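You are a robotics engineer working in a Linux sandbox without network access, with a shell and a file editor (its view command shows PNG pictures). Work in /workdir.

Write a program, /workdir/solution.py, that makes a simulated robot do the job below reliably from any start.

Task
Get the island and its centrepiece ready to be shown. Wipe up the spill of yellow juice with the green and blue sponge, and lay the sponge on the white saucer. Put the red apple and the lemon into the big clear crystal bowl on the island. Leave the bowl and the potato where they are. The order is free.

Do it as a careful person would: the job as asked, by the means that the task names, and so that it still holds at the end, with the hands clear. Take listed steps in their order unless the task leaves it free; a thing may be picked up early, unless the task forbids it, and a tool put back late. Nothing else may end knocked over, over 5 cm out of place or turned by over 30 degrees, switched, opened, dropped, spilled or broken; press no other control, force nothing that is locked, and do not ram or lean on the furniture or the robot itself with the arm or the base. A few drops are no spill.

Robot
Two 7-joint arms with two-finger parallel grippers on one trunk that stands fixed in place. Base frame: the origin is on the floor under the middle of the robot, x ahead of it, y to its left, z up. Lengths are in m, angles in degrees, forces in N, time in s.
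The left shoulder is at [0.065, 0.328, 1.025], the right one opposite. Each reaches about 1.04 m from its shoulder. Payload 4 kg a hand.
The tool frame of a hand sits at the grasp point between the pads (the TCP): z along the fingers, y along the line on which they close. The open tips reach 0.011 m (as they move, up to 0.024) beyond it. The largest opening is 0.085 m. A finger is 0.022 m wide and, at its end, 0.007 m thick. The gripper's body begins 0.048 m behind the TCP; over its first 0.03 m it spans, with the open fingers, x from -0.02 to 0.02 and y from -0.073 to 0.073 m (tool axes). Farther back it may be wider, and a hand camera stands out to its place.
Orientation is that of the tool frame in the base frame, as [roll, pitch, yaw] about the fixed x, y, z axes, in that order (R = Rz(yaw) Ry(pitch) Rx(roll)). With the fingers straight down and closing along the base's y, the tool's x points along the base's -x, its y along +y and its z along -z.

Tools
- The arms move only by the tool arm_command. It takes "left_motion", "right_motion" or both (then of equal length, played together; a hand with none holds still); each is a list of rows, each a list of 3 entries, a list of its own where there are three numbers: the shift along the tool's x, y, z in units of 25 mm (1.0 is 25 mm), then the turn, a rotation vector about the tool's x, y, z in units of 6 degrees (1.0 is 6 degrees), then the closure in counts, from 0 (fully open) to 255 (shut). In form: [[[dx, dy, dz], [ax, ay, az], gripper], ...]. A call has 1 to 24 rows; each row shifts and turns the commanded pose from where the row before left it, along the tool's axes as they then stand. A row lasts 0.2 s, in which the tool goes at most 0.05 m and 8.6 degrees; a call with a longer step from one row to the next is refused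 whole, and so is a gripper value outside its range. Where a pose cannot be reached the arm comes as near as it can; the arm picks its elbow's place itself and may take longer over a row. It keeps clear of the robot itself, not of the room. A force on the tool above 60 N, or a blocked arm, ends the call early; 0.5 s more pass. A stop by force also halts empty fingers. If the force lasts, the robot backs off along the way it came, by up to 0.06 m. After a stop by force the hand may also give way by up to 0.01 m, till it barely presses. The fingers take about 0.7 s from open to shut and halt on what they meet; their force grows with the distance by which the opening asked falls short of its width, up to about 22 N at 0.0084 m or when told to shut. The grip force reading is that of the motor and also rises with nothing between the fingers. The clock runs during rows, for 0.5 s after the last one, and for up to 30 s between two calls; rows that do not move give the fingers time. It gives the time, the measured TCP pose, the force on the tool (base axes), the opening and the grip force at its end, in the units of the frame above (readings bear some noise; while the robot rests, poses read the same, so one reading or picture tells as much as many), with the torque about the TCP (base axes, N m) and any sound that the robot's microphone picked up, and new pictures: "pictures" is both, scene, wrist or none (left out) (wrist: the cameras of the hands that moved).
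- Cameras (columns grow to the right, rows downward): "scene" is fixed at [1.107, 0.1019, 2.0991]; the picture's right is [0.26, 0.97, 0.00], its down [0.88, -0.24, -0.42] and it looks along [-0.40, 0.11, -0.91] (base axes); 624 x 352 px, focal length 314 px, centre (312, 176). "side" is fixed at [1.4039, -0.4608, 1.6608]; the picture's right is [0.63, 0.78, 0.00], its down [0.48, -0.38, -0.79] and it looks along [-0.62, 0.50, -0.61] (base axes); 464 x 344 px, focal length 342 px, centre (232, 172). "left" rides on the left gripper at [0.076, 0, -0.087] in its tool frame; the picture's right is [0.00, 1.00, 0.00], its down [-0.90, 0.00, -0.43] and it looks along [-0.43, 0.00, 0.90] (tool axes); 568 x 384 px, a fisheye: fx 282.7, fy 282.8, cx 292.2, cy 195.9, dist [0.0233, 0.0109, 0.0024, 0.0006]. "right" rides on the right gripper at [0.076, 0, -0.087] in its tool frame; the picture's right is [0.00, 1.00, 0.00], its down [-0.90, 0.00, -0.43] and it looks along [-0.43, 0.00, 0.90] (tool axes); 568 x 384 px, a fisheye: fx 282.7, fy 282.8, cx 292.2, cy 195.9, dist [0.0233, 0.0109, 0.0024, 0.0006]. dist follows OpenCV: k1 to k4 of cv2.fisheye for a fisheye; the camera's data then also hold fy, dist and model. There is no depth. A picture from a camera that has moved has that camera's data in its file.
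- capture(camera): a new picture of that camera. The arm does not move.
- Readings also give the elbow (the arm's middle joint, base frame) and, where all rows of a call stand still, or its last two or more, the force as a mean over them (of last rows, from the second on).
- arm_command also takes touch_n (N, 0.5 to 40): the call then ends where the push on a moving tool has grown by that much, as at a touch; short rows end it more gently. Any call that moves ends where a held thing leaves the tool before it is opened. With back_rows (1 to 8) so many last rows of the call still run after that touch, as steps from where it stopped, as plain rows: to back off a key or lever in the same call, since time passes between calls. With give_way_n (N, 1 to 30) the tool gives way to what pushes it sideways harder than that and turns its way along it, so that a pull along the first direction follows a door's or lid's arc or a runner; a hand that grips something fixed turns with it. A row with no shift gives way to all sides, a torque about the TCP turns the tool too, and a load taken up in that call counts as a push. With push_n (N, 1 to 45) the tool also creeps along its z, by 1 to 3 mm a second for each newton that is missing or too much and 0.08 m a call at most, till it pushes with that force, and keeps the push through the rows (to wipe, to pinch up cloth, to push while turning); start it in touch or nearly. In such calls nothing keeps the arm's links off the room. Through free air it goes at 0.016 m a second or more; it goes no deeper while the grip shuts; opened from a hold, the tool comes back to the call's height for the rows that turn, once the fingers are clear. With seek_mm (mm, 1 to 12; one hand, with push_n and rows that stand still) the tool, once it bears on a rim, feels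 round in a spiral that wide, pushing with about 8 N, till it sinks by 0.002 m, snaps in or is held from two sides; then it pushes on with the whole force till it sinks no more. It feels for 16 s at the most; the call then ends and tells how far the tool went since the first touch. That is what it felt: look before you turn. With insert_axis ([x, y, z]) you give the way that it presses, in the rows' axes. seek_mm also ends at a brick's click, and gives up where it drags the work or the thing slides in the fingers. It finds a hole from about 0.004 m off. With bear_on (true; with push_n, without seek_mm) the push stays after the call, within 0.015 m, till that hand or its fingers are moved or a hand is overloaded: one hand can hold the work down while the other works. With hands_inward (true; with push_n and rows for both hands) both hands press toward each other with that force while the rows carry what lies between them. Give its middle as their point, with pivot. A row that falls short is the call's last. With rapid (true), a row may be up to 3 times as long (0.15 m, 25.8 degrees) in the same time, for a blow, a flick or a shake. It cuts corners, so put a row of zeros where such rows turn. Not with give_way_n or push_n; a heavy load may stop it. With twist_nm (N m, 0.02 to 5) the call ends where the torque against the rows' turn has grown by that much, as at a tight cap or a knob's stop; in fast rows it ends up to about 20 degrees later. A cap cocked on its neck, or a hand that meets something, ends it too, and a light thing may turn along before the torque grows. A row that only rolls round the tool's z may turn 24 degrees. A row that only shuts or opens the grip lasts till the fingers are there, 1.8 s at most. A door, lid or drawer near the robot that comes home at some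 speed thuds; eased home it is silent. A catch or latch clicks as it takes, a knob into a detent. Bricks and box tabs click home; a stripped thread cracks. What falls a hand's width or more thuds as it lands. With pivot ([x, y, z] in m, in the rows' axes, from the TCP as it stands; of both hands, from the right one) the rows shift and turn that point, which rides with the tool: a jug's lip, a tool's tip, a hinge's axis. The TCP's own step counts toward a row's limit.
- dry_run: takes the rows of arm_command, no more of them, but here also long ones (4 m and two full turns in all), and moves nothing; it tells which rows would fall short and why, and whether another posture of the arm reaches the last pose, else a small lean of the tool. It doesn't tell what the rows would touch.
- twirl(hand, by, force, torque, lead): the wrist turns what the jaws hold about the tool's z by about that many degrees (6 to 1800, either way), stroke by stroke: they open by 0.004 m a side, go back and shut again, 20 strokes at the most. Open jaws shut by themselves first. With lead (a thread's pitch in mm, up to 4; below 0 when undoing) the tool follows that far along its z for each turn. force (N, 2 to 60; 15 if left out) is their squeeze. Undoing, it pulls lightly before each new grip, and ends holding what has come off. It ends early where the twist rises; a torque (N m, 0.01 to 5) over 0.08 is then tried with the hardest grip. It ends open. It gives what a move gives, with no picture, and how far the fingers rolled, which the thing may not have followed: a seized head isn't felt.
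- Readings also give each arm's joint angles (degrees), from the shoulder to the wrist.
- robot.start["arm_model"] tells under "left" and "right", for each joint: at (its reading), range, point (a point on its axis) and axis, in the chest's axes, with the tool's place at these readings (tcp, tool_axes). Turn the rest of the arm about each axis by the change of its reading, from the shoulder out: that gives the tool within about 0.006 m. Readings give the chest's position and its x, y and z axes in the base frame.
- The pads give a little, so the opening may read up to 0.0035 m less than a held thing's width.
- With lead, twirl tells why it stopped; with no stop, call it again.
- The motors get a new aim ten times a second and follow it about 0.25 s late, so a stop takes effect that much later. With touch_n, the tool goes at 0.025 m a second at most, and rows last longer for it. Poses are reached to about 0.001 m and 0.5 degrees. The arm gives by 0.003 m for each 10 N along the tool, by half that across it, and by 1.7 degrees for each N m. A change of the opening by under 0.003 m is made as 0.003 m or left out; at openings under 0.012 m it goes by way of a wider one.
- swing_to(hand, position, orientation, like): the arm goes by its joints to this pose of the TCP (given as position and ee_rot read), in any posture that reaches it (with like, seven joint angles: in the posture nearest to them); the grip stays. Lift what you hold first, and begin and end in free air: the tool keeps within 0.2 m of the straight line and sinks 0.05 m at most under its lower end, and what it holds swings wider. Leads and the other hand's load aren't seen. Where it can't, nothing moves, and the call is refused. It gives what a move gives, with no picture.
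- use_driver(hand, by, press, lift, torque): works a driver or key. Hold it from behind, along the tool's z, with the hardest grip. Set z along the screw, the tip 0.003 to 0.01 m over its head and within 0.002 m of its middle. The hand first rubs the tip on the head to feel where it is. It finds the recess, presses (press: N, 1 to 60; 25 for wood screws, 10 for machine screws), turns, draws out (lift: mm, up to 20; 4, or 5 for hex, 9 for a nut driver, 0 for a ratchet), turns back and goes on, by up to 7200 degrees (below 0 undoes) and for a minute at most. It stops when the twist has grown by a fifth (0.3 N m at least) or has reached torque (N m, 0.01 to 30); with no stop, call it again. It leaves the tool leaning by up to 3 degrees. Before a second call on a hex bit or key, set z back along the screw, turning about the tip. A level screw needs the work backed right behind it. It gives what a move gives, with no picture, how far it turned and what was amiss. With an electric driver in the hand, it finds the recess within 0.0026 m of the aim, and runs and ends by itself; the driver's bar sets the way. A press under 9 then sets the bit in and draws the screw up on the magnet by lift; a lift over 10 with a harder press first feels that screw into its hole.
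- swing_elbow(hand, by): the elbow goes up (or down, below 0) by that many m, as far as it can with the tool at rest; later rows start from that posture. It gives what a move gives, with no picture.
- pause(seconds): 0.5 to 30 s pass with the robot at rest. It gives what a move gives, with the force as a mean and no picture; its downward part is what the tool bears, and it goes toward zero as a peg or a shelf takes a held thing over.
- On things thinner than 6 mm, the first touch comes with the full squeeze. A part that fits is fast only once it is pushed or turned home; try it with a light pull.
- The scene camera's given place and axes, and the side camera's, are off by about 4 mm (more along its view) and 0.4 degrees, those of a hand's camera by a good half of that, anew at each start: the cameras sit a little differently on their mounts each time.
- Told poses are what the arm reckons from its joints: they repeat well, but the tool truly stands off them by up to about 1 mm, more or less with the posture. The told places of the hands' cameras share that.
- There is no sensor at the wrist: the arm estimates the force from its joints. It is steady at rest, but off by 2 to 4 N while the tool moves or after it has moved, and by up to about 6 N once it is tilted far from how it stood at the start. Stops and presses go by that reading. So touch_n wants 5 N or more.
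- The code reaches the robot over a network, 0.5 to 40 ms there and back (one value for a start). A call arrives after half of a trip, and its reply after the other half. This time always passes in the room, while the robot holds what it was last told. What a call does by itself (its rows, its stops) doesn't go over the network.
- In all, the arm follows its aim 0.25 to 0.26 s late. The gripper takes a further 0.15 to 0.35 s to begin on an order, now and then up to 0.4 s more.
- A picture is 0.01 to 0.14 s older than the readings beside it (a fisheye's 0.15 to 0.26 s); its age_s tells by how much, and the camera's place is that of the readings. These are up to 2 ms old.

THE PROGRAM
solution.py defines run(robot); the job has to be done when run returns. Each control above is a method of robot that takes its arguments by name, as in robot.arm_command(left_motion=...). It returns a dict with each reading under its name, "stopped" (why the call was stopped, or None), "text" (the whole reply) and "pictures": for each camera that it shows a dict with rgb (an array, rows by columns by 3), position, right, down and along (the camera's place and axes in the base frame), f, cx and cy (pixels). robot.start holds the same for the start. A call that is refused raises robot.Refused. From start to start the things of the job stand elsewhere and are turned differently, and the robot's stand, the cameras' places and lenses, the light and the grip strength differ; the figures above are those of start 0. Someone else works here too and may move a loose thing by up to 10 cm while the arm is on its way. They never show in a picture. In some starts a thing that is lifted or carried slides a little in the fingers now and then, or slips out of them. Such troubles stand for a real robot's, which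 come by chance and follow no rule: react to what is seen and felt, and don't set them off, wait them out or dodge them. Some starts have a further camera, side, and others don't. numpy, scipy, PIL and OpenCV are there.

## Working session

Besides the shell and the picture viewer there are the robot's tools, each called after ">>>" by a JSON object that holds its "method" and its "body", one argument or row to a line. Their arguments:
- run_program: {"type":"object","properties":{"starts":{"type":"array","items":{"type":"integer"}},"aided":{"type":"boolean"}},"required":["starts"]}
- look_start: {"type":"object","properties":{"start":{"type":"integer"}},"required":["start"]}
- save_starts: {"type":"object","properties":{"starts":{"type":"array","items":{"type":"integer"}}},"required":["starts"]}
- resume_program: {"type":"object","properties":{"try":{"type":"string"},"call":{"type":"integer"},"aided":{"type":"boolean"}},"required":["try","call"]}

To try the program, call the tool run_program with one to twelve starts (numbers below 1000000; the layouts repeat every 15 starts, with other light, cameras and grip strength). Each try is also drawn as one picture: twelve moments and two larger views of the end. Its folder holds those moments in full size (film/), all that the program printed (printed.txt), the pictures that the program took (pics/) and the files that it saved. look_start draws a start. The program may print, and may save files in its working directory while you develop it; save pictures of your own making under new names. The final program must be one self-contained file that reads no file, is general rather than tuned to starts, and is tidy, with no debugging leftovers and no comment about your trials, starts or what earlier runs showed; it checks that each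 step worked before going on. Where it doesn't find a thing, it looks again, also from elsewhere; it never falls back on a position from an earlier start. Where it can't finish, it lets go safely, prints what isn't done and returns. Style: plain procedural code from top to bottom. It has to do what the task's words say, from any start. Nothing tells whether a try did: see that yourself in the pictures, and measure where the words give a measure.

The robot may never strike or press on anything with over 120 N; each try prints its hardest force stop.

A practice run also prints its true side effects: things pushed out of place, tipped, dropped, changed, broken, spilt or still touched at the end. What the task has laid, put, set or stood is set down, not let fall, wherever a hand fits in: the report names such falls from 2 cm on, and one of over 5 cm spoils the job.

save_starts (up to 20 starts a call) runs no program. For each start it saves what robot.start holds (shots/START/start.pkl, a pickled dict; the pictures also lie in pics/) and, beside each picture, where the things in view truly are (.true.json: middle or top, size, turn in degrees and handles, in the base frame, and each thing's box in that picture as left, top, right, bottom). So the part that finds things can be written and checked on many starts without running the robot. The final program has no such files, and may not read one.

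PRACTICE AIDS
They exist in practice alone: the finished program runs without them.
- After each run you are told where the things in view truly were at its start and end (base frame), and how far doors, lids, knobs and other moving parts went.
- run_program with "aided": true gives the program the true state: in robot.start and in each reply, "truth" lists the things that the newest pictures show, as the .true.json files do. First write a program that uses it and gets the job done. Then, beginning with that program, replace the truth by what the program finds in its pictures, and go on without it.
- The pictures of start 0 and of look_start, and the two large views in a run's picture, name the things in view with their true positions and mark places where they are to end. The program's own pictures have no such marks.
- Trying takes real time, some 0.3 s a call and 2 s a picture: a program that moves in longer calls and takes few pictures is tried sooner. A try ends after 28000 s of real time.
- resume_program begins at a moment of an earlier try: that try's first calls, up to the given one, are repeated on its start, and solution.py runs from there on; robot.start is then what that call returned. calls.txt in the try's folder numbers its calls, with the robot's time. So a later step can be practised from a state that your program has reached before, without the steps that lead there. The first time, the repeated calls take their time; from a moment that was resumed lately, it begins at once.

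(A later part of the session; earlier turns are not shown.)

```bash
cd /workdir; sed -n 420,760p solution.py
```

```text
def make_pose(hand, place, yaw, lean=0.0, tilt=0.0):
    """A pose whose yaw is counted so that the wrist is not wound up."""
    ahead = outward(hand, place)
    return np.r_[place, ahead + wrap(yaw - ahead), lean, tilt]


def pose_round(hand, direction, distance, height, tilt=0.0):
    """The pose at this direction and distance from the shoulder, facing away from it."""
    return np.r_[above(SHOULDER[hand] + distance * heading(direction), height), direction, 0.0, tilt]


def current_pose(job, hand):
    place, rotation = tool_pose(job["reading"], hand)
    yaw, lean, pitch = Rotation.from_matrix(rotation * (1, -1, -1)).as_euler("ZXY", degrees=True)
    return make_pose(hand, place, yaw, lean, -pitch)


def moved(pose, shift):
    return np.r_[pose[:3] + shift, pose[3:]]


def shoulder_to_wrist(hand, pose):
    return pose[:3] - WRIST_TO_TCP * attitude(pose)[:, 2] - SHOULDER[hand]


def shoulder_to_elbow(arm):
    """Where the elbow is, at its highest, while the wrist is this far from the shoulder."""
    length, way = norm(arm), unit(arm)
    along = (UPPER_ARM ** 2 - FOREARM ** 2 + length ** 2) / (2 * length)
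    return along * way + np.sqrt(UPPER_ARM ** 2 - along ** 2) * unit(UP - way * way[2])


def reachable(hand, pose):
    """Whether the arm gets there with its elbow up, its wrist not overbent and clear of the trunk."""
    arm = shoulder_to_wrist(hand, pose)
    if not 0.26 < norm(arm) <= REACH or norm(arm[:2]) < 0.1 or norm((SHOULDER[hand] + arm)[:2]) < 0.15:
        return False
    return unit(arm - shoulder_to_elbow(arm)) @ attitude(pose)[:, 2] > np.cos(np.radians(113))


def unstretched(hand, pose):
    """The pose, with the wrist drawn straight back if the arm is too short for it."""
    arm = shoulder_to_wrist(hand, pose)
    return moved(pose, -max(0, norm(arm) - REACH - 0.001) * unit(arm))


def pulled_in(hand, pose):
    """The pose, drawn toward the shoulder until the arm reaches it."""
    while not reachable(hand, pose) and norm(shoulder_to_wrist(hand, pose)[:2]) > 0.3:
        pose = moved(pose, -0.003 * heading(bearing(shoulder_to_wrist(hand, pose))))
    return pose


def raised(hand, pose, by):
    """A pose this much higher; a tilted hand also stands back a little."""
    way = UP - attitude(pose)[:, 2]
    return pulled_in(hand, moved(pose, by * way / way[2]))


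def obstacles(job, but=()):
    """A search tree of points on all the things that stand on the island, but the named ones."""
    clouds = [np.zeros((1, 3))]
    for name, thing in job["things"].items():
        if name in but:
            continue
        if name == "bowl":
            clouds += [bowl_wall(thing, 5) + margin for margin in 0.02 * heading(np.arange(0, 360, 90))]
        elif name == "saucer":
            clouds += [above(thing["place"], SAUCER_HEIGHT) + share * SAUCER_RADIUS * heading(np.arange(0, 360, 10))
                       for share in (0.3, 0.65, 1)]
        else:
            clouds.append(thing["place"] + surface(name) @ turn(UP, thing["yaw"]).T)
    return cKDTree(np.vstack(clouds))


def gaps(tree, pose, balls=HAND):
    """How far each ball of the hand keeps from the tree's points."""
    return tree.query(pose[:3] + balls[:, :3] @ attitude(pose).T)[0] - balls[:, 3]


def clearance(tree, poses, balls=HAND):
    return min(gaps(tree, pose, balls).min() for pose in poses)


def crowding(gap):
    """A cost that is nil while the hand keeps well clear, and steep once it touches something."""
    return 60 * max(0, 0.025 - gap) + 1500 * max(0, 0.004 - gap)


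# ---------------------------------------------------------------- moving

def move(job, hand, poses, stride=0.03, **options):
    """Go straight from pose to pose. Tells whether the hand got to the last one."""
    path = [current_pose(job, hand)]
    for pose in poses:
        change = pose - path[-1]
        steps = int(max(norm(change[:3]) / stride, abs(change[3:]).sum() / 8)) + 1
        path += [unstretched(hand, step) for step in np.linspace(path[-1], pose, steps + 1)[1:]]
    rows = []
    for start, end in zip(path, path[1:] + path[-1:]):
        shift = (end - start)[:3] @ attitude(start)
        twist = Rotation.from_matrix(attitude(start).T @ attitude(end)).as_rotvec(degrees=True)
        rows.append([(shift / 0.025).tolist(), (twist / 6).tolist(), job["closure"][hand]])
    for first in range(0, len(rows), 24):
        job["reading"] = job["robot"].arm_command(**{hand + "_motion": rows[first:first + 24]}, **options)
        if job["reading"]["stopped"]:
            return False
    miss = current_pose(job, hand) - path[-1]
    return norm(miss[:3]) < 0.01 and abs(wrap(miss[3:])).max() < 5


def set_opening(job, hand, opening):
    job["closure"][hand] = int(np.clip(round(255 * (1 - opening / FULL_OPENING)), 0, 255))
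    rows = [[[0, 0, 0], [0, 0, 0], job["closure"][hand]]] * 2
    job["reading"] = job["robot"].arm_command(**{hand + "_motion": rows})


def route(job, hand, goal):
    """Poses that rise, swing round the shoulder short of the bowl, and come down on the goal."""
    ends = [current_pose(job, hand), goal]
    ends = [moved(pose, max(0, TOP + TRAVEL_HEIGHT - pose[2]) * UP) for pose in ends]
    directions = [outward(hand, pose) for pose in ends]
    distances = [distance_out(hand, pose) for pose in ends]
    if "bowl" in job["things"]:
        bowl = job["things"]["bowl"]["place"]
        if min(directions) - 20 < outward(hand, bowl) < max(directions) + 20:
            distances = np.minimum(distances, distance_out(hand, bowl) - 0.3)
    steps = int(abs(directions[1] - directions[0]) / 12) + 2
    arc = np.linspace(*ends, steps)
    arc[:, :2] = (SHOULDER[hand] + np.linspace(*distances, steps)[:, None]
                  * heading(np.linspace(*directions, steps)))[:, :2]
    return [pulled_in(hand, pose) for pose in (ends[0], *arc, ends[1])] + [goal]


def unwind(job, hand, pose):
    """Swing to a pose near the shoulder, in the elbow-up posture that leaves the joints the most room."""
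    orientation = Rotation.from_matrix(attitude(pose)).as_euler("xyz", degrees=True)
    upper_arm = unit(shoulder_to_elbow(shoulder_to_wrist(hand, pose)))
    pitch = np.degrees(np.arcsin(upper_arm @ heading(pose[3])))
    posture = np.array([-SIDE[hand] * pose[3], pitch, 0, 90 - pitch, 0, 90, 0]).tolist()
    try:
        job["reading"] = job["robot"].swing_to(hand=hand, position=pose[:3].tolist(),
                                               orientation=orientation.tolist(), like=posture)
    except job["robot"].Refused as refusal:
        print(f"The {hand} arm keeps its posture: {refusal}")


def follow_route(job, hand, goal):
    """Go to the goal; an arm that has twisted itself up, or falls short, is unwound on the way."""
    stride = 0.03 if job["held"] else 0.04
    if abs(job["reading"][hand + "_joint angles"][2]) < 50:
        arrived = move(job, hand, route(job, hand, goal), stride)
        if arrived or job["reading"]["stopped"]:
            return arrived
    leaning_back = job["reading"][hand + "_joint angles"][1] < 0
    direction = SIDE[hand] * max(-45, SIDE[hand] * outward(hand, current_pose(job, hand)))
    clear = pose_round(hand, direction, 0.24 if leaning_back else 0.42, 0.18)
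    move(job, hand, route(job, hand, clear), stride)
    if job["reading"]["stopped"]:
        return False
    unwind(job, hand, clear)
    return move(job, hand, route(job, hand, goal), stride)


def parking_pose(hand):
    return pose_round(hand, 80 * SIDE[hand], 0.38, 0.225)


def park(job, hand):
    """Take the arm out to the side, away from the cameras' view and from the other arm."""
    goal = parking_pose(hand)
    return norm(current_pose(job, hand)[:3] - goal[:3]) < 0.02 or follow_route(job, hand, goal)


def travel(job, hand, goal):
    return all(park(job, other) for other in SIDE if other != hand) and follow_route(job, hand, goal)


# ---------------------------------------------------------------- keeping track of things

def look(job, camera):
    picture = job["robot"].capture(camera=camera)["pictures"][camera]
    return make_view(picture, job["reading"], job["mount"].get(camera, (0, 0, 0)))


def support(job, place):
    """The height of what a thing at this place lies on: the bowl's floor, the saucer or the island."""
    for name, radius, height in (("bowl", BOWL_FLOOR_RADIUS, BOWL_FLOOR), ("saucer", SAUCER_RADIUS, SAUCER_FLOOR)):
        if name in job["things"] and norm(job["things"][name]["place"][:2] - place[:2]) < radius:
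            return height
    return 0.0


def sight(job, views, name):
    if name == "bowl":
        return find_bowl(views)
    if name == "saucer":
        return find_saucer(views, job["things"])
    for base in (BOWL_FLOOR, SAUCER_FLOOR, 0.0):
        sighting = find_thing(views, name, base)
        if sighting and support(job, sighting["place"]) >= base:
            return sighting
    return None


def observe(job, views, names):
    """Note where the views show these things, if that is news or surer. Gives the names of those seen."""
    seen = set()
    for name in names:
        new, old = sight(job, views, name), job["things"].get(name)
        if new:
            seen.add(name)
            if (not old or new["doubt"] < 1.3 * old["doubt"]
                    or norm(new["place"][:2] - old["place"][:2]) > 5 * new["doubt"]):
                job["things"][name] = new
    return seen


def survey(job):
    """Look over the island with the arms out of the way, then search by hand for whatever is missing."""
    names = ("bowl", "saucer", "lemon", "apple", "sponge", "potato")
    for hand in SIDE:
        park(job, hand)
    views = [look(job, camera) for camera in job["fixed cameras"]]
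    seen = observe(job, views, names)
    job["spill"] = job["spill"] or find_spill(views)
    for hand, (direction, distance, tilt) in itertools.product(SIDE, LOOKOUTS):
        if job["spill"] and all(name in seen or name == "potato" or is_done(job, name) for name in names):
            break
        travel(job, hand, pose_round(hand, direction * SIDE[hand], distance, OVER_BOWL, tilt))
        views = [look(job, hand)]
        seen |= observe(job, views, [name for name in names if name not in seen])
        job["spill"] = job["spill"] or find_spill(views)


def is_done(job, name):
    things = job["things"]
    if name in ("sponge", "saucer"):
        return ("sponge" in things and "saucer" in things
                and norm(things["sponge"]["place"][:2] - things["saucer"]["place"][:2]) < 0.025)
    return name in ("lemon", "apple") and name in things and things[name]["base"] == BOWL_FLOOR


# ---------------------------------------------------------------- picking up and setting down

def nearer_hand(place):
    return min(SIDE, key=lambda hand: distance_out(hand, place))


def shortfall(job, name, hand, tilt):
    """A cost for taking the thing so that it could not be brought where it is needed without a new grip."""
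    if name != "sponge":
        return 0 if hand == nearer_hand(job["things"]["bowl"]["place"]) else 8
    needs = [(job["things"]["saucer"]["place"], 0.0, 6), (job["things"]["saucer"]["place"], 0.03, 1)]
    if job["spill"] and not job["wiped"]:
        needs += [(job["spill"]["place"], beyond, 12) for beyond in (-0.07, 0.08)]
    return sum(cost for place, beyond, cost in needs if not reachable(
        hand, pose_round(hand, outward(hand, place), distance_out(hand, place) + beyond, 0.045, tilt)))


def grasp_pose(hand, name, thing, yaw, lean, tilt):
    pose = make_pose(hand, thing["place"], yaw, lean, tilt)
    downward = abs(attitude(pose)[2])
    if name == "sponge":
        return moved(pose, (HALF[name][2] - 0.021 + downward @ (0.011, 0.03, 0.021)) * UP)
    return moved(pose, -0.002 * attitude(pose)[:, 2])


def choose_grasp(job, name, hands):
    """The hand and pose that best take the thing across its width, or None."""
    thing, tree, choices = job["things"][name], obstacles(job, [name]), []
    skews = {"apple": range(-90, 90, 15), "lemon": range(-45, 46, 15), "sponge": range(-15, 16, 15)}[name]
    for hand, tilt in itertools.product(hands, range(0, 70, 5 if name == "sponge" else 15)):
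        cost = shortfall(job, name, hand, tilt) + tilt / 50
        here = current_pose(job, hand)
        for skew, flip, lean in itertools.product(skews, (0, 180), (-12, 0, 12)):
            pose = grasp_pose(hand, name, thing, thing["yaw"] + flip + skew, lean, tilt)
            wound = abs(pose[3] - outward(hand, pose))
            if wound > 135 or not reachable(hand, pose):
                continue
            hover = raised(hand, pose, 0.1)
            approach = [moved(hover, -back * heading(outward(hand, hover))) for back in (0.1, 0.05, 0)]
            gap = clearance(tree, approach + [(hover + pose) / 2, pose])
            if gap > -0.008:
                awkward = (wound / 100) ** 2 + abs(lean) / 5 + (name != "apple") * abs(skew) / 8
                change = abs(pose - here)[3:].sum() / 100 if len(hands) == 1 else 0
                choices.append((cost + awkward + change + crowding(gap), (hand, pose)))
    return cheapest(choices)


def reach_round(job, name, hand):
    """Bring the open fingers round the thing, looking afresh at each height on the way down."""
    height = 0.1
    for _ in range(8):
        view = look(job, hand)
        observe(job, [view], [other for other in HALF if other != name and not is_done(job, other)])
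        thing, earlier = sight(job, [view], name), job["things"][name]
        if not thing:
            return False
        job["things"][name] = thing
        drift = norm(thing["place"][:2] - earlier["place"][:2])
        if height == 0 and drift < 0.012:
            return True
        choice = choose_grasp(job, name, [hand])
        if not choice or thing["base"] == BOWL_FLOOR:
            return False
        pose = choice[1]
        in_line = height > 0 and drift < 0.02 and abs(pose - current_pose(job, hand))[3:].max() < 20
        descent = [raised(hand, pose, height), raised(hand, pose, height - 0.05)]
        if in_line and move(job, hand, descent, 0.015, touch_n=7):
            height -= 0.05
        elif travel(job, hand, raised(hand, pose, 0.1)):
            height = 0.1
        else:
            return False
    return False


def still_holding(job):
    """Whether the thing is still between the fingers. A grip that has slackened is tightened by a step."""
    if job["held"]:
        hand, name = job["held"]["hand"], job["held"]["name"]
        if 1 < job["reading"][hand + "_grasp_force"] < 0.65 * GRIP_FORCE[name]:
            set_opening(job, hand, FULL_OPENING * (1 - job["closure"][hand] / 255) - GRIP_STEP)
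        if job["reading"][hand + "_grasp_force"] < 1.5:
            job["held"] = None
    return job["held"] is not None


def close_on(job, name, hand):
    """Close in small steps, so that nothing gets crushed, until the grip is firm.

    A fruit must also hold the jaws well short of the opening asked, or their grip is not steady.
    """
    thing, pose = job["things"][name], current_pose(job, hand)
    points = (thing["place"] - pose[:3] + surface(name) @ turn(UP, thing["yaw"]).T) @ attitude(pose)
    width = 2 * HALF[name][1]
    first = width - 0.016 if name == "sponge" else np.ptp(points[:, 1]) - 0.005
    for opening in np.arange(first, width - 0.024, -GRIP_STEP):
```

```bash
cd /workdir; sed -n 760,1040p solution.py
```

```text
    for opening in np.arange(first, width - 0.024, -GRIP_STEP):
        set_opening(job, hand, opening)
        steady = name == "sponge" or job["reading"][hand + "_gripper_width"] > opening + 0.0018
        if steady and job["reading"][hand + "_grasp_force"] >= GRIP_FORCE[name]:
            break
    job["held"] = {"name": name, "hand": hand, "grasp": pose, "tilt": pose[5], "middle": points.mean(0) * (1, 0, 1),
                   "balls": np.vstack([HAND, np.c_[points, np.zeros(len(points))][::5]])}
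    return still_holding(job)


def pick_up(job, name):
    choice = choose_grasp(job, name, list(SIDE))
    if not choice:
        return False
    hand, pose = choice
    if job["closure"][hand]:
        set_opening(job, hand, FULL_OPENING)
    if not (travel(job, hand, raised(hand, pose, 0.1)) and reach_round(job, name, hand)):
        return False
    if not close_on(job, name, hand):
        set_opening(job, hand, FULL_OPENING)
    move(job, hand, [raised(hand, current_pose(job, hand), 0.06)], 0.015)
    return still_holding(job)


def holding_pose(held, place, height, yaw):
    """The pose that holds the thing level over this place, with its underside at this height."""
    pose = make_pose(held["hand"], above(place, height + HALF[held["name"]][2]), yaw, 0.0, held["tilt"])
    return moved(pose, -attitude(pose) @ held["middle"])


def laying_pose(job, place, height, yaw):
    """A clear pose within reach for laying the held thing there, as near to this yaw as may be, or None."""
    held = job["held"]
    tree = obstacles(job, [held["name"], "saucer"] if height else [held["name"]])
    choices = []
    for swing in range(-90, 91, 15):
        pose = holding_pose(held, place, height, outward(held["hand"], place) + swing)
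        if reachable(held["hand"], pose):
            gap = clearance(tree, [pose], held["balls"])
            choices.append((abs(wrap(pose[3] - yaw, 180)) / 90 + crowding(gap), pose))
    return cheapest(choices)


def let_go(job):
    held, job["held"] = job["held"], None
    set_opening(job, held["hand"], 2 * HALF[held["name"]][1] + 0.011)


def set_down(job, pose):
    """Lower the held thing to this pose or until it touches, let go, draw back and see where it lies."""
    hand, name = job["held"]["hand"], job["held"]["name"]
    move(job, hand, [raised(hand, pose, 0.015), pose], 0.004, touch_n=5)
    let_go(job)
    move(job, hand, [raised(hand, pose, 0.12)], 0.015)
    return name in observe(job, [look(job, hand)], ("saucer", name))


def set_aside(job):
    """Lay the held thing on a free spot, where the hand that is to finish with it can take it well."""
    hand, name, things = job["held"]["hand"], job["held"]["name"], job["things"]
    taker = nearer_hand(things["saucer" if name == "sponge" else "bowl"]["place"])
    places = [thing["place"] for thing in things.values()]
    tree, choices = obstacles(job, [name]), [(np.inf, job["held"]["grasp"])]
    for (one, other), share in itertools.product(itertools.combinations(places, 2), np.linspace(0, 1, 9)):
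        spot = above(one + share * (other - one), 0.02)
        in_juice = job["spill"] and not job["wiped"] and norm(spot - job["spill"]["place"]) < 0.14
        pose = None if in_juice else laying_pose(job, spot, 0.0, outward(taker, spot))
        if pose is not None:
            cost = abs(distance_out(taker, spot) - 0.58) + 10 * max(0, 0.1 - tree.query(spot)[0])
            choices.append((cost, pose))
    pose = cheapest(choices)
    travel(job, hand, raised(hand, pose, 0.04))
    if still_holding(job):
        set_down(job, pose)


# ---------------------------------------------------------------- the bowl

def lowest_pose(job, glass, least_gap):
    """The lowest pose in the bowl that is within reach and keeps the hand off the glass, or None."""
    held, bowl = job["held"], job["things"]["bowl"]["place"]
    others = [job["things"][name]["place"] for name in ("lemon", "apple") if is_done(job, name)]
    ahead = outward(held["hand"], bowl)
    scale = np.array([0.1, 0.1, 0.1, 30, 30, 30])

    def pose_of(trial):
        return np.r_[bowl, ahead, 0, 50] + scale * trial[:6]

    def slack(trial):
        pose = pose_of(trial)
        fruit = pose[:3] + attitude(pose) @ held["middle"]
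        return 10 * np.r_[gaps(glass, pose) - 0.1 * trial[6], REACH - norm(shoulder_to_wrist(held["hand"], pose)),
                          glass.query(fruit)[0] - 0.033, fruit[2] - TOP - BOWL_FLOOR - 0.035,
                          [norm(fruit - other) - 0.062 for other in others]]

    def cost(trial):
        return trial[2] - trial[6] + 0.002 * trial[:6] @ trial[:6]

    bounds = [(-0.6, 0.6)] * 2 + [(0.6, 2.5), (-1.5, 1.5), (-1.5, 1.5), (-1.2, 0.8), (10 * least_gap, 0.13)]
    fits = [minimize(cost, [0, 0, 1.7, -0.5 * lean, lean, 0.2, 0.1], method="SLSQP", bounds=bounds,
                     constraints={"type": "ineq", "fun": slack}, options={"maxiter": 60})
            for lean in np.linspace(-0.9, 0.9, 7)]
    here = current_pose(job, held["hand"])
    choices = [(fit.fun + abs(pose_of(fit.x) - here)[3:].sum() / 1000, pose_of(fit.x))
               for fit in fits if slack(fit.x).min() > -0.005]
    return cheapest(choices)


def way_out(hand, glass, lowest):
    """Poses along the straight line out of the bowl that keeps farthest from the glass."""
    ways = []
    for slope, swing in itertools.product((0.2, 0.3, 0.4, 0.5), range(-45, 46, 15)):
        direction = UP - slope * heading(outward(hand, lowest) + swing)
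        way = [moved(lowest, rise * direction) for rise in np.linspace(0, TOP + OVER_BOWL - lowest[2], 12)]
        for pose in way[1:]:
            while norm(shoulder_to_wrist(hand, pose)) > REACH and pose[5] < 85:
                pose[5] += 0.25
        ways.append((sum(np.exp(-gaps(glass, pose).min() / 0.004) for pose in way), way))
    return cheapest(ways)


def put_in_bowl(job):
    """Carry the held fruit in over the bowl's near side, set it down inside and see that it stays."""
    hand, name, bowl = job["held"]["hand"], job["held"]["name"], job["things"]["bowl"]
    if hand != nearer_hand(bowl["place"]):
        return False
    before = pose_round(hand, outward(hand, bowl["place"]), distance_out(hand, bowl["place"]) - 0.27, OVER_BOWL, 55)
    if not (travel(job, hand, before) and still_holding(job)):
        return False
    bowl = find_bowl([look(job, "scene")]) or bowl
    views = [look(job, hand)]
    least_gap = 0.005
    for _ in range(4):
        bowl = job["things"]["bowl"] = fit_bowl(views[-2:], bowl["place"], bowl["yaw"])
        glass = cKDTree(bowl_wall(bowl, 1))
        lowest = lowest_pose(job, glass, least_gap)
        if lowest is None:
            break
        way = way_out(hand, glass, lowest)
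        if not (move(job, hand, way[-1:], 0.02) and still_holding(job)):
            break
        if len(views) > 1:
            move(job, hand, way[::-1], 0.012, touch_n=6)
            height = current_pose(job, hand)[2]
            if still_holding(job) and height < lowest[2] + 0.025:
                let_go(job)
            move(job, hand, [pose for pose in way[:-1] if pose[2] > height] + way[-1:], 0.015)
            least_gap += 0.003
        views.append(look(job, hand))
        if not still_holding(job):
            observe(job, views[-1:], ("lemon", "apple"))
            break
    move(job, hand, [before])
    return is_done(job, name)


# ---------------------------------------------------------------- the spill and the saucer

def look_down_on(job, place):
    """A picture of this place from the hand that holds the sponge, taken past the sponge's front."""
    hand = job["held"]["hand"]
    for tilt in range(10, 65, 5):
        pose = make_pose(hand, above(place, 0), outward(hand, place), 0.0, tilt)
        forward, _, along = attitude(pose).T
        pose = moved(pose, -0.072 * forward + (0.15 + 0.072 * forward[2]) * along / along[2])
        if norm(shoulder_to_wrist(hand, pose)) < REACH - 0.01:
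            break
    travel(job, hand, pose)
    return look(job, hand)


def wiping_poses(job, points, press):
    """Overlapping lanes to and fro over the points, turned to keep clear of other things, or None."""
    held, middle = job["held"], points.mean(0)
    tree, choices = obstacles(job, ["sponge"]), []
    for swing, overrun in itertools.product(range(-90, 91, 15), (0.012, -0.02)):
        yaw = outward(held["hand"], middle) + swing
        axes = turn(UP, yaw)[:2, :2]
        low, high = ((points - middle) @ axes).min(0), ((points - middle) @ axes).max(0)
        length, width = np.maximum((high - low) / 2 + (overrun, overrun / 3 - 0.014), (0.02, 0.008))
        lanes = np.linspace(-width, width, int(2 * width / 0.03) + 2)
        spots = [((-1) ** index * end, lane) for index, lane in enumerate(lanes) for end in (length, -length)]
        poses = [holding_pose(held, middle + axes @ ((low + high) / 2 + spot), -press, yaw) for spot in spots]
        if all(reachable(held["hand"], pose) for pose in poses):
            choices.append((abs(swing) / 90 - 30 * overrun + crowding(clearance(tree, poses, held["balls"])), poses))
    return cheapest(choices)


def wipe(job):
    """Wipe with the held sponge, and again where juice is left, until none shows."""
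    hand, spill = job["held"]["hand"], job["spill"]
    view = look_down_on(job, spill["place"])
    spill = job["spill"] = find_spill([view], spill["place"]) or spill
    points = spill["points"]
    for press in (0.003, 0.004, 0.005, 0.006):
        poses = wiping_poses(job, points, press) if still_holding(job) else None
        if not (poses and travel(job, hand, raised(hand, poses[0], 0.025)) and still_holding(job)):
            return False
        move(job, hand, poses[:1], 0.005)
        move(job, hand, poses[1:], 0.015)
        move(job, hand, [raised(hand, current_pose(job, hand), 0.03)], 0.015)
        wet, shown = juice_map(look_down_on(job, spill["place"]))
        off = norm(MAP - spill["place"][:2])
        points = MAP[ndimage.binary_opening(wet) & (off < 0.09)]
        if not len(points):
            job["wiped"] = shown[off < 0.05].mean() > 0.8
            break
    return still_holding(job)


def lay_on_saucer(job):
    hand = job["held"]["hand"]
    if shortfall(dict(job, wiped=True), "sponge", hand, job["held"]["tilt"]) > 1:
        return False
    seen = observe(job, [look_down_on(job, job["things"]["saucer"]["place"])], ["saucer"])
    for _ in range(3):
        place = job["things"]["saucer"]["place"]
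        pose = laying_pose(job, place, SAUCER_FLOOR, outward(hand, place)) if seen and still_holding(job) else None
        if pose is None or not (travel(job, hand, raised(hand, pose, 0.07)) and still_holding(job)):
            return False
        observe(job, [look(job, hand)], ["saucer"])
        if norm(job["things"]["saucer"]["place"] - place) < 0.01:
            return set_down(job, pose) and is_done(job, "sponge")
    return False


# ---------------------------------------------------------------- the job

def needs_wiping(job):
    return job["spill"] is not None and not job["wiped"]


def waiting(job):
    """The things that still have to be handled, and that have been found together with their goal."""
    goals = {"lemon": "bowl", "apple": "bowl", "sponge": "saucer"}
    return [name for name, goal in goals.items() if {name, goal} <= set(job["things"]) and job["tries"][name] < 6
            and (not is_done(job, name) or name == "sponge" and needs_wiping(job))]


def handle(job, name):
    if not pick_up(job, name):
        return False
    if name != "sponge":
        return put_in_bowl(job)
    return (not needs_wiping(job) or wipe(job)) and lay_on_saucer(job)


def run(robot):
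    pictures = robot.start["pictures"]
    job = {"robot": robot, "reading": robot.start, "closure": dict.fromkeys(SIDE, 0), "held": None,
           "fixed cameras": [camera for camera in pictures if camera not in SIDE],
           "mount": {hand: mount_error(pictures[hand]) for hand in SIDE},
           "things": {}, "spill": None, "wiped": False, "tries": dict.fromkeys(GRIP_FORCE, 0)}
    for hand in SIDE:
        unwind(job, hand, parking_pose(hand))
    survey(job)
    while waiting(job):
        name = cheapest([(job["tries"][name] // 3, name) for name in waiting(job)])
        job["tries"][name] += 1
        try:
            worked = handle(job, name)
        except robot.Refused as refusal:
            print(f"A move with the {name} was refused: {refusal}")
            worked = False
        if still_holding(job):
            set_aside(job)
        if not worked or not waiting(job):
            survey(job)
    for hand in SIDE:
        park(job, hand)

    goals = {"the lemon is not in the bowl": is_done(job, "lemon"),
             "the apple is not in the bowl": is_done(job, "apple"),
             "the juice is not wiped up": job["wiped"],
             "the sponge is not on the saucer": is_done(job, "sponge")}
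    undone = [words for words, reached in goals.items() if not reached]
    print("Not done: " + "; ".join(undone) + "." if undone else "The island is ready.")
```

```bash
cd /workdir; cmp solution.py dev/sol.py && echo same; python -m pyflakes solution.py 2>&1 | head; grep -nE "open\(|imwrite|pickle|truth|np\.save|np\.load" solution.py; ls runs
```

```text
same
python3.13: No module named pyflakes
005_start1
006_start1
006_start3
007_start1
007_start3
008_start3
009_start0
009_start1
009_start2
009_start4
009_start5
009_start6
010_start10
010_start11
010_start12
010_start13
010_start14
010_start17
010_start28
010_start29
010_start66
010_start7
010_start8
010_start9
011_start100
011_start101
011_start17
011_start19
011_start22
011_start29
011_start34
011_start9
012_start102
012_start103
012_start104
012_start105
012_start106
012_start107
012_start108
012_start109
012_start110
012_start111
012_start112
012_start113
013_start120
013_start121
013_start122
013_start123
013_start124
013_start125
013_start127
013_start129
014_start135
014_start136
014_start138
014_start139
014_start141
014_start144
014_start146
014_start148
015_start150
015_start151
015_start153
015_start154
015_start155
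015_start157
015_start158
015_start159
016_start150
016_start153
016_start155
016_start157
016_start158
016_start159
017_start165
017_start166
017_start170
017_start172
017_start177
017_start178
```

>>> {"method": "run_program", "body": {
  "starts": [300,301,302,303,304,305,306,307,308,309,310,311]
}}

```text
start 300: the program ran to its end; ended at 203 s after 77 calls; force stops 0; side effects: none; picture: runs/019_start300/film.png
truly, at the start (base frame, m): sponge middle [0.649, 0.157, 0.941]; saucer middle [1.003, -0.112, 0.935], turned 72.0 degrees; apple middle [0.573, 0.298, 0.958], turned -90.0 degrees; crystal bowl middle [0.933, 0.41, 1.07], turned -146.0 degrees; lemon middle [0.354, 0.265, 0.953], turned 66.0 degrees
truly, at the end (base frame, m): sponge middle [1.003, -0.111, 0.952]; saucer middle [1.003, -0.112, 0.935], turned 72.0 degrees; apple middle [0.898, 0.421, 0.999], turned -71.0 degrees; crystal bowl middle [0.934, 0.411, 1.07], turned -146.0 degrees; lemon middle [0.968, 0.433, 0.99], turned 22.0 degrees
The island is ready.

start 301: the program ran to its end; ended at 196 s after 80 calls; force stops 0; side effects: none; picture: runs/019_start301/film.png
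truly, at the start (base frame, m): sponge middle [0.289, 0.139, 0.941]; saucer middle [0.303, -0.172, 0.935], turned -16.0 degrees; apple middle [0.424, 0.46, 0.958], turned 157.0 degrees; crystal bowl middle [1.0, 0.18, 1.07], turned 169.0 degrees; lemon middle [0.524, 0.399, 0.953], turned -93.0 degrees; potato middle [0.578, -0.09, 0.951], turned -180.0 degrees
truly, at the end (base frame, m): sponge middle [0.301, -0.174, 0.952]; saucer middle [0.303, -0.172, 0.935], turned -16.0 degrees; apple middle [0.961, 0.168, 0.999], turned 21.0 degrees; crystal bowl middle [1.0, 0.18, 1.07], turned 169.0 degrees; lemon middle [1.042, 0.191, 0.99], turned 147.0 degrees
The island is ready.

start 302: the program ran to its end; ended at 184 s after 74 calls; force stops 0; side effects: none; picture: runs/019_start302/film.png
truly, at the start (base frame, m): sponge middle [0.3, 0.223, 0.941]; saucer middle [0.399, -0.068, 0.935], turned -78.0 degrees; apple middle [0.456, 0.511, 0.958], turned 158.0 degrees; crystal bowl middle [1.0, 0.18, 1.07], turned 169.0 degrees; lemon middle [0.351, 0.401, 0.953], turned -113.0 degrees; potato middle [0.567, -0.09, 0.951], turned -180.0 degrees
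truly, at the end (base frame, m): sponge middle [0.396, -0.065, 0.952]; saucer middle [0.399, -0.068, 0.935], turned -78.0 degrees; apple middle [0.989, 0.157, 0.997], turned 72.0 degrees; crystal bowl middle [1.0, 0.18, 1.07], turned 169.0 degrees; lemon middle [1.044, 0.2, 0.99], turned 127.0 degrees
The island is ready.

start 303: the program ran to its end; ended at 177 s after 73 calls; force stops 0; side effects: none; picture: runs/019_start303/film.png
truly, at the start (base frame, m): sponge middle [0.501, -0.518, 0.941]; saucer middle [0.325, -0.739, 0.935], turned -162.0 degrees; apple middle [0.267, -0.195, 0.958], turned -64.0 degrees; crystal bowl middle [0.95, -0.37, 1.07], turned 169.0 degrees; lemon middle [0.574, -0.046, 0.953], turned -138.0 degrees; potato middle [0.563, -0.64, 0.951], turned -180.0 degrees
truly, at the end (base frame, m): sponge middle [0.323, -0.738, 0.952]; saucer middle [0.325, -0.739, 0.935], turned -162.0 degrees; apple middle [0.957, -0.328, 1.004], turned -143.0 degrees; crystal bowl middle [0.95, -0.37, 1.07], turned 169.0 degrees; lemon middle [0.992, -0.39, 0.99], turned -164.0 degrees
The island is ready.

start 304: the program ran to its end; ended at 177 s after 74 calls; force stops 0; side effects: none; picture: runs/019_start304/film.png
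truly, at the start (base frame, m): sponge middle [0.259, -0.345, 0.941]; saucer middle [0.225, -0.817, 0.935], turned -91.0 degrees; apple middle [0.233, -0.203, 0.958], turned -155.0 degrees; crystal bowl middle [0.95, -0.37, 1.07], turned 169.0 degrees; lemon middle [0.431, -0.171, 0.953], turned 53.0 degrees; potato middle [0.533, -0.64, 0.951], turned -180.0 degrees
truly, at the end (base frame, m): sponge middle [0.227, -0.816, 0.952]; saucer middle [0.225, -0.817, 0.935], turned -91.0 degrees; apple middle [0.93, -0.408, 1.002], turned 143.0 degrees; crystal bowl middle [0.95, -0.37, 1.07], turned 169.0 degrees; lemon middle [0.991, -0.369, 0.99], turned -22.0 degrees
The island is ready.

start 305: the program ran to its end; ended at 193 s after 76 calls; force stops 0; side effects: none; picture: runs/019_start305/film.png
truly, at the start (base frame, m): sponge middle [0.491, -0.107, 0.941]; saucer middle [0.82, -0.346, 0.935], turned 71.0 degrees; apple middle [0.416, 0.033, 0.958], turned -72.0 degrees; crystal bowl middle [0.933, 0.41, 1.07], turned -146.0 degrees; lemon middle [0.478, 0.165, 0.953], turned -32.0 degrees
truly, at the end (base frame, m): sponge middle [0.818, -0.348, 0.952]; saucer middle [0.82, -0.346, 0.935], turned 71.0 degrees; apple middle [0.899, 0.422, 0.998], turned -20.0 degrees; crystal bowl middle [0.933, 0.41, 1.07], turned -146.0 degrees; lemon middle [0.968, 0.433, 0.99], turned 33.0 degrees
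The island is ready.

start 306: the program ran to its end; ended at 182 s after 74 calls; force stops 0; side effects: none; picture: runs/019_start306/film.png
truly, at the start (base frame, m): sponge middle [0.533, -0.08, 0.941]; saucer middle [0.366, -0.168, 0.935], turned 11.0 degrees; apple middle [0.566, 0.495, 0.958], turned 170.0 degrees; crystal bowl middle [1.0, 0.18, 1.07], turned 169.0 degrees; lemon middle [0.595, 0.314, 0.953], turned 104.0 degrees; potato middle [0.65, -0.147, 0.951], turned -180.0 degrees
truly, at the end (base frame, m): sponge middle [0.365, -0.165, 0.952]; saucer middle [0.366, -0.168, 0.935], turned 11.0 degrees; apple middle [0.967, 0.159, 0.998], turned 31.0 degrees; crystal bowl middle [1.0, 0.18, 1.07], turned 169.0 degrees; lemon middle [1.042, 0.188, 0.989], turned 140.0 degrees
The island is ready.

start 307: the program ran to its end; ended at 191 s after 77 calls; force stops 0; side effects: none; picture: runs/019_start307/film.png
truly, at the start (base frame, m): sponge middle [0.441, -0.109, 0.941]; saucer middle [0.674, -0.287, 0.935], turned -29.0 degrees; apple middle [0.642, 0.28, 0.958], turned 4.0 degrees; crystal bowl middle [1.0, 0.18, 1.07], turned 169.0 degrees; lemon middle [0.416, 0.323, 0.953], turned -149.0 degrees
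truly, at the end (base frame, m): sponge middle [0.669, -0.288, 0.952]; saucer middle [0.674, -0.287, 0.935], turned -29.0 degrees; apple middle [0.995, 0.144, 0.998], turned -103.0 degrees; crystal bowl middle [1.0, 0.18, 1.07], turned 169.0 degrees; lemon middle [1.043, 0.196, 0.99], turned 154.0 degrees
The island is ready.

start 308: the program ran to its end; ended at 228 s after 97 calls; force stops 0; side effects: none; picture: runs/019_start308/film.png
truly, at the start (base frame, m): sponge middle [0.388, -0.694, 0.941]; saucer middle [0.729, -0.8, 0.935], turned 161.0 degrees; apple middle [0.424, -0.232, 0.958], turned 129.0 degrees; crystal bowl middle [0.95, -0.37, 1.07], turned 169.0 degrees; lemon middle [0.381, -0.052, 0.953], turned -108.0 degrees
truly, at the end (base frame, m): sponge middle [0.728, -0.8, 0.952]; saucer middle [0.729, -0.8, 0.935], turned 161.0 degrees; apple middle [0.919, -0.394, 0.997], turned 87.0 degrees; crystal bowl middle [0.95, -0.37, 1.07], turned 169.0 degrees; lemon middle [0.993, -0.37, 0.99], turned 156.0 degrees
The island is ready.

start 309: the program ran to its end; ended at 204 s after 79 calls; force stops 0; side effects: none; picture: runs/019_start309/film.png
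truly, at the start (base frame, m): sponge middle [0.857, -0.049, 0.941]; saucer middle [1.007, -0.153, 0.935], turned 102.0 degrees; apple middle [0.298, 0.161, 0.958], turned 92.0 degrees; crystal bowl middle [0.933, 0.41, 1.07], turned -146.0 degrees; lemon middle [0.577, 0.378, 0.953], turned 95.0 degrees
truly, at the end (base frame, m): sponge middle [1.007, -0.153, 0.952]; saucer middle [1.007, -0.153, 0.935], turned 102.0 degrees; apple middle [0.907, 0.404, 0.998], turned 115.0 degrees; crystal bowl middle [0.933, 0.41, 1.07], turned -146.0 degrees; lemon middle [0.974, 0.426, 0.991], turned -151.0 degrees
The island is ready.

start 310: the program ran to its end; ended at 173 s after 74 calls; force stops 0; side effects: none; picture: runs/019_start310/film.png
truly, at the start (base frame, m): sponge middle [0.34, -0.608, 0.941]; saucer middle [0.383, -0.833, 0.935], turned 64.0 degrees; apple middle [0.392, -0.169, 0.958], turned -96.0 degrees; crystal bowl middle [0.95, -0.37, 1.07], turned 169.0 degrees; lemon middle [0.477, -0.288, 0.953], turned -163.0 degrees
truly, at the end (base frame, m): sponge middle [0.382, -0.829, 0.952]; saucer middle [0.383, -0.833, 0.935], turned 64.0 degrees; apple middle [0.962, -0.333, 0.994], turned -153.0 degrees; crystal bowl middle [0.95, -0.37, 1.07], turned 169.0 degrees; lemon middle [0.991, -0.392, 0.99], turned -166.0 degrees
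The island is ready.

start 311: the program ran to its end; ended at 191 s after 76 calls; force stops 0; side effects: none; picture: runs/019_start311/film.png
truly, at the start (base frame, m): sponge middle [0.318, -0.063, 0.941]; saucer middle [0.459, -0.287, 0.935], turned 82.0 degrees; apple middle [0.331, 0.184, 0.958], turned -89.0 degrees; crystal bowl middle [1.0, 0.18, 1.07], turned 169.0 degrees; lemon middle [0.508, 0.535, 0.953], turned 38.0 degrees; potato middle [0.527, -0.09, 0.951], turned -180.0 degrees
truly, at the end (base frame, m): sponge middle [0.459, -0.286, 0.952]; saucer middle [0.459, -0.287, 0.935], turned 82.0 degrees; apple middle [0.993, 0.139, 1.001], turned -114.0 degrees; crystal bowl middle [1.0, 0.18, 1.07], turned 169.0 degrees; lemon middle [1.039, 0.188, 0.99], turned 12.0 degrees
The island is ready.
```

```bash
cd /workdir; ls runs/019_start308 runs/019_start308/film runs/019_start308/pics | head -120; cut -c1-220 runs/019_start308/calls.txt
```

```text
runs/019_start308:
calls.txt
film
film.png
pics
printed.txt
solution.py

runs/019_start308/film:
00_0s.png
01_17s.png
02_38s.png
03_51s.png
04_76s.png
05_95s.png
06_102s.png
07_126s.png
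08_152s.png
09_187s.png
10_212s.png
11_228s.png

runs/019_start308/pics:
000_left.json
000_left.png
000_right.json
000_right.png
000_scene.json
000_scene.png
000_side.json
000_side.png
005_scene.json
005_scene.png
006_side.json
006_side.png
010_right.json
010_right.png
013_right.json
013_right.png
015_right.json
015_right.png
024_scene.json
024_scene.png
025_right.json
025_right.png
028_right.json
028_right.png
035_right.json
035_right.png
040_right.json
040_right.png
043_right.json
043_right.png
045_right.json
045_right.png
052_scene.json
052_scene.png
053_right.json
053_right.png
056_right.json
056_right.png
063_right.json
063_right.png
068_right.json
068_right.png
070_right.json
070_right.png
072_right.json
072_right.png
075_right.json
075_right.png
080_right.json
080_right.png
088_right.json
088_right.png
094_right.json
094_right.png
097_scene.json
097_scene.png
098_side.json
098_side.png
104_right.json
104_right.png
106_right.json
106_right.png
108_right.json
108_right.png
113_right.json
113_right.png
115_right.json
115_right.png
119_right.json
119_right.png
122_scene.json
122_scene.png
123_side.json
123_side.png
1 8.1 s swing_to
2 16.8 s swing_to
3 16.8 s capture
4 16.9 s capture
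5 27.1 s arm_command
6 29.1 s arm_command
7 29.2 s capture
8 33.2 s arm_command
9 33.2 s capture
10 36.7 s arm_command
11 36.7 s capture
12 38.5 s arm_command
13 40.2 s arm_command
14 42.9 s arm_command
15 45.6 s swing_to
16 51.3 s arm_command
17 51.3 s capture
18 52.8 s capture
19 57.3 s arm_command
20 57.3 s capture
21 59.1 s arm_command
22 69.9 s arm_command
23 71.2 s arm_command
24 76.3 s arm_command
25 76.3 s capture
26 79.6 s arm_command
27 81.8 s arm_command
28 85.3 s arm_command
29 85.3 s capture
30 89.3 s arm_command
31 89.3 s capture
32 92.8 s arm_command
33 92.8 s capture
34 94.5 s arm_command
35 95.8 s arm_command
36 97.5 s arm_command
37 101.7 s arm_command
38 101.7 s capture
39 103.3 s capture
40 107.4 s arm_command
41 107.4 s capture
42 109.4 s arm_command
43 119.1 s arm_command
44 120.9 s arm_command
45 125.8 s arm_command
46 125.8 s capture
47 128.6 s arm_command
48 134.2 s arm_command
49 134.9 s arm_command
50 134.9 s capture
51 137.0 s arm_command
52 137.0 s capture
53 140.3 s arm_command
54 140.3 s capture
55 143.5 s arm_command
56 143.5 s capture
57 145.3 s arm_command
58 147.0 s arm_command
59 151.6 s arm_command
60 151.6 s capture
61 154.9 s arm_command
62 156.6 s arm_command
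63 162.0 s arm_command
64 165.5 s arm_command
65 166.8 s arm_command
66 169.9 s arm_command
67 169.9 s capture
68 175.0 s arm_command
69 177.7 s arm_command
70 179.9 s arm_command
71 182.2 s arm_command
72 182.2 s capture
73 186.5 s arm_command
74 186.5 s capture
75 186.6 s capture
76 189.8 s arm_command
77 191.7 s arm_command
78 194.8 s swing_to
79 198.7 s arm_command
80 198.7 s capture
81 202.0 s arm_command
82 202.0 s capture
83 205.3 s arm_command
84 205.3 s capture
85 207.2 s arm_command
86 208.9 s arm_command
87 211.6 s arm_command
88 211.6 s capture
89 214.1 s arm_command
90 214.1 s capture
91 218.8 s arm_command
92 220.2 s arm_command
93 222.7 s arm_command
94 222.7 s capture
95 227.8 s arm_command
96 227.8 s capture
97 227.9 s capture
```

View /workdir/runs/019_start308/film.png

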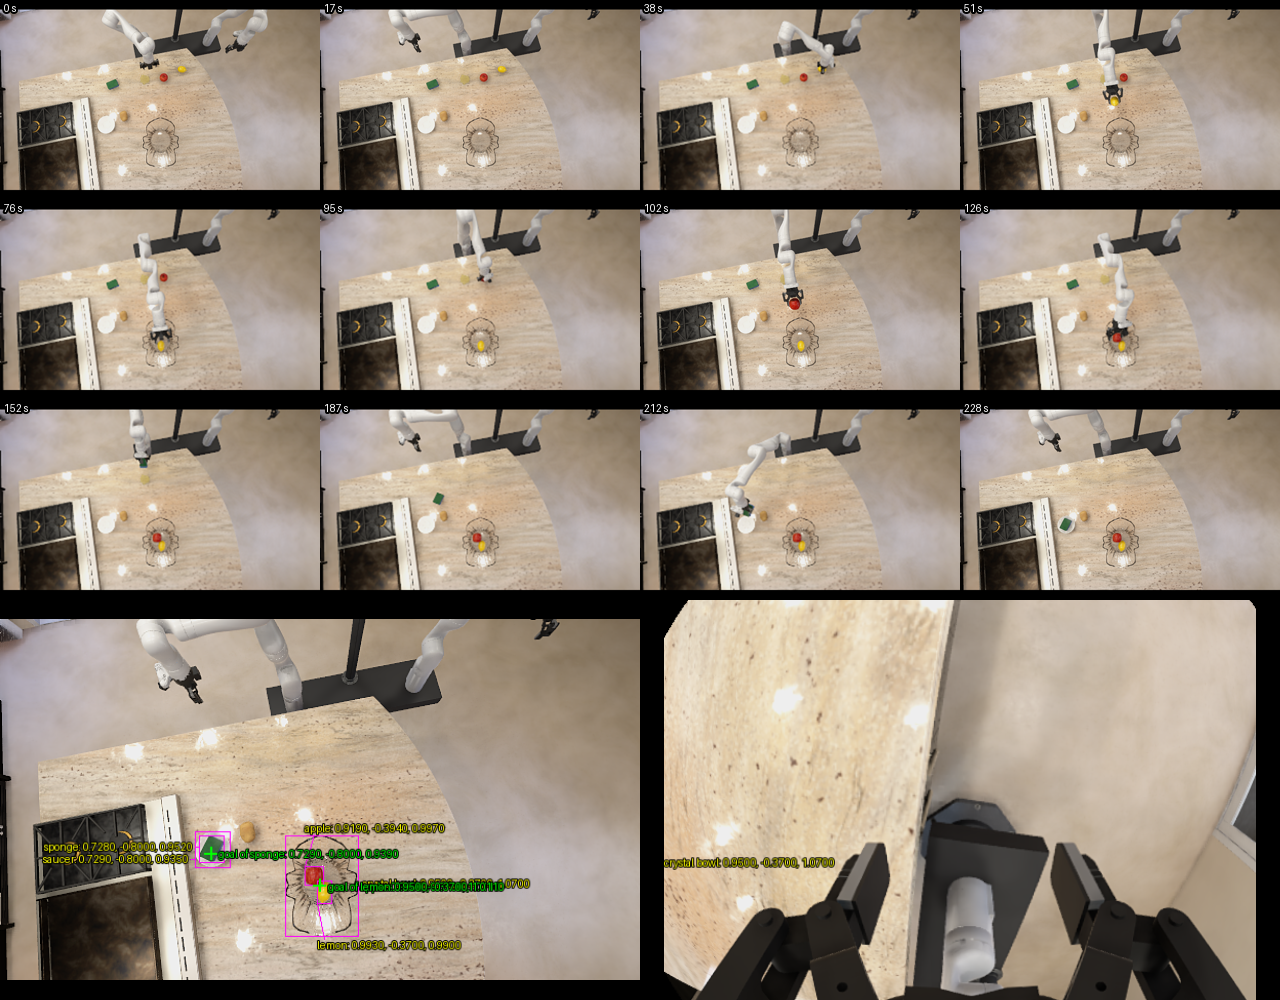

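```bash
cd /workdir; cat runs/019_start308/pics/005_scene.json; echo; cat runs/019_start308/pics/080_right.json; echo; cat > dev/spillchk.py <<'EOF'
import sys, glob, json, os
sys.path.insert(0,'/workdir/dev')
import numpy as np, cv2
from PIL import Image
import sol
def load(p):
    d=json.load(open(p[:-4]+'.json'))
    v={k:(np.array(x) if isinstance(x,list) else x) for k,x in d.items()}
    v['rgb']=np.array(Image.open(p).convert('RGB'))
    return v
print(load(sorted(glob.glob(sys.argv[1]+'/pics/*scene.png'))[0]).keys())
EOF
python dev/spillchk.py runs/019_start308; sed -n 1,40p dev/rv.py
```

```text
{"position": [0.8427, -0.3447, 2.2336], "right": [0.209, 0.9779, 0.0], "down": [0.9602, -0.2052, -0.1894], "along": [-0.1852, 0.0396, -0.9819], "f": 291.0, "cx": 312.0, "cy": 176.0, "age_s": 0.075}
{"position": [0.3407, -0.3896, 1.1734], "right": [-0.1987, -0.9801, 0.0002], "down": [-0.9439, 0.1913, 0.2695], "along": [-0.2642, 0.0533, -0.9631], "f": 282.7, "cx": 292.2, "cy": 195.9, "fy": 282.8, "dist": [0.0233, 0.0109, 0.0024, 0.0006], "model": "fisheye", "age_s": 0.17}
dict_keys(['position', 'right', 'down', 'along', 'f', 'cx', 'cy', 'age_s', 'rgb'])
import json,glob,sys
from sol import *
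def pic(f):
    c=json.load(open(f));c['rgb']=cv2.imread(f[:-4]+'png')[:,:,::-1].copy();c['position']=np.array(c['position']);return c
def index(run):
    run=glob.glob(f'/workdir/runs/{run}')[0];L=[json.loads(l) for l in open(run+'/calls.jsonl')]
    F=[f[:-3]+'json' for f in sorted(glob.glob(run+'/pics/*.png')) if '/000_' not in f]
    return run,L,dict(zip([r['n'] for r in L if r['call']=='capture'],F))
def view(run,n):
    run,L,F=index(run);f=F[n];cam=f[:-5].split('_')[-1]
    rd=[r for r in L if r['n']<=n and 'left_position' in r][-1]
    v=make_view(pic(f),rd,mount_error(pic(f'{run}/pics/000_{cam}.json')) if cam in SIDE else (0,0,0));v['reading']=rd;v['cam']=cam;return v
def bgr(v): return v['rgb'][:,:,::-1].copy()
def dots(im,v,P,c):
    for u in project(v,P): cv2.circle(im,tuple(np.clip(u,-999,999).astype(int)),1,c,-1)
def sheet(ims,n,w=568):
    ims=[cv2.resize(i,(w,w*384//568),interpolation=cv2.INTER_AREA) for i in ims]
    while len(ims)%n: ims.append(ims[0]*0)
    cv2.imwrite('/workdir/dev/o.png',np.vstack([np.hstack(ims[i:i+n]) for i in range(0,len(ims),n)]))
```

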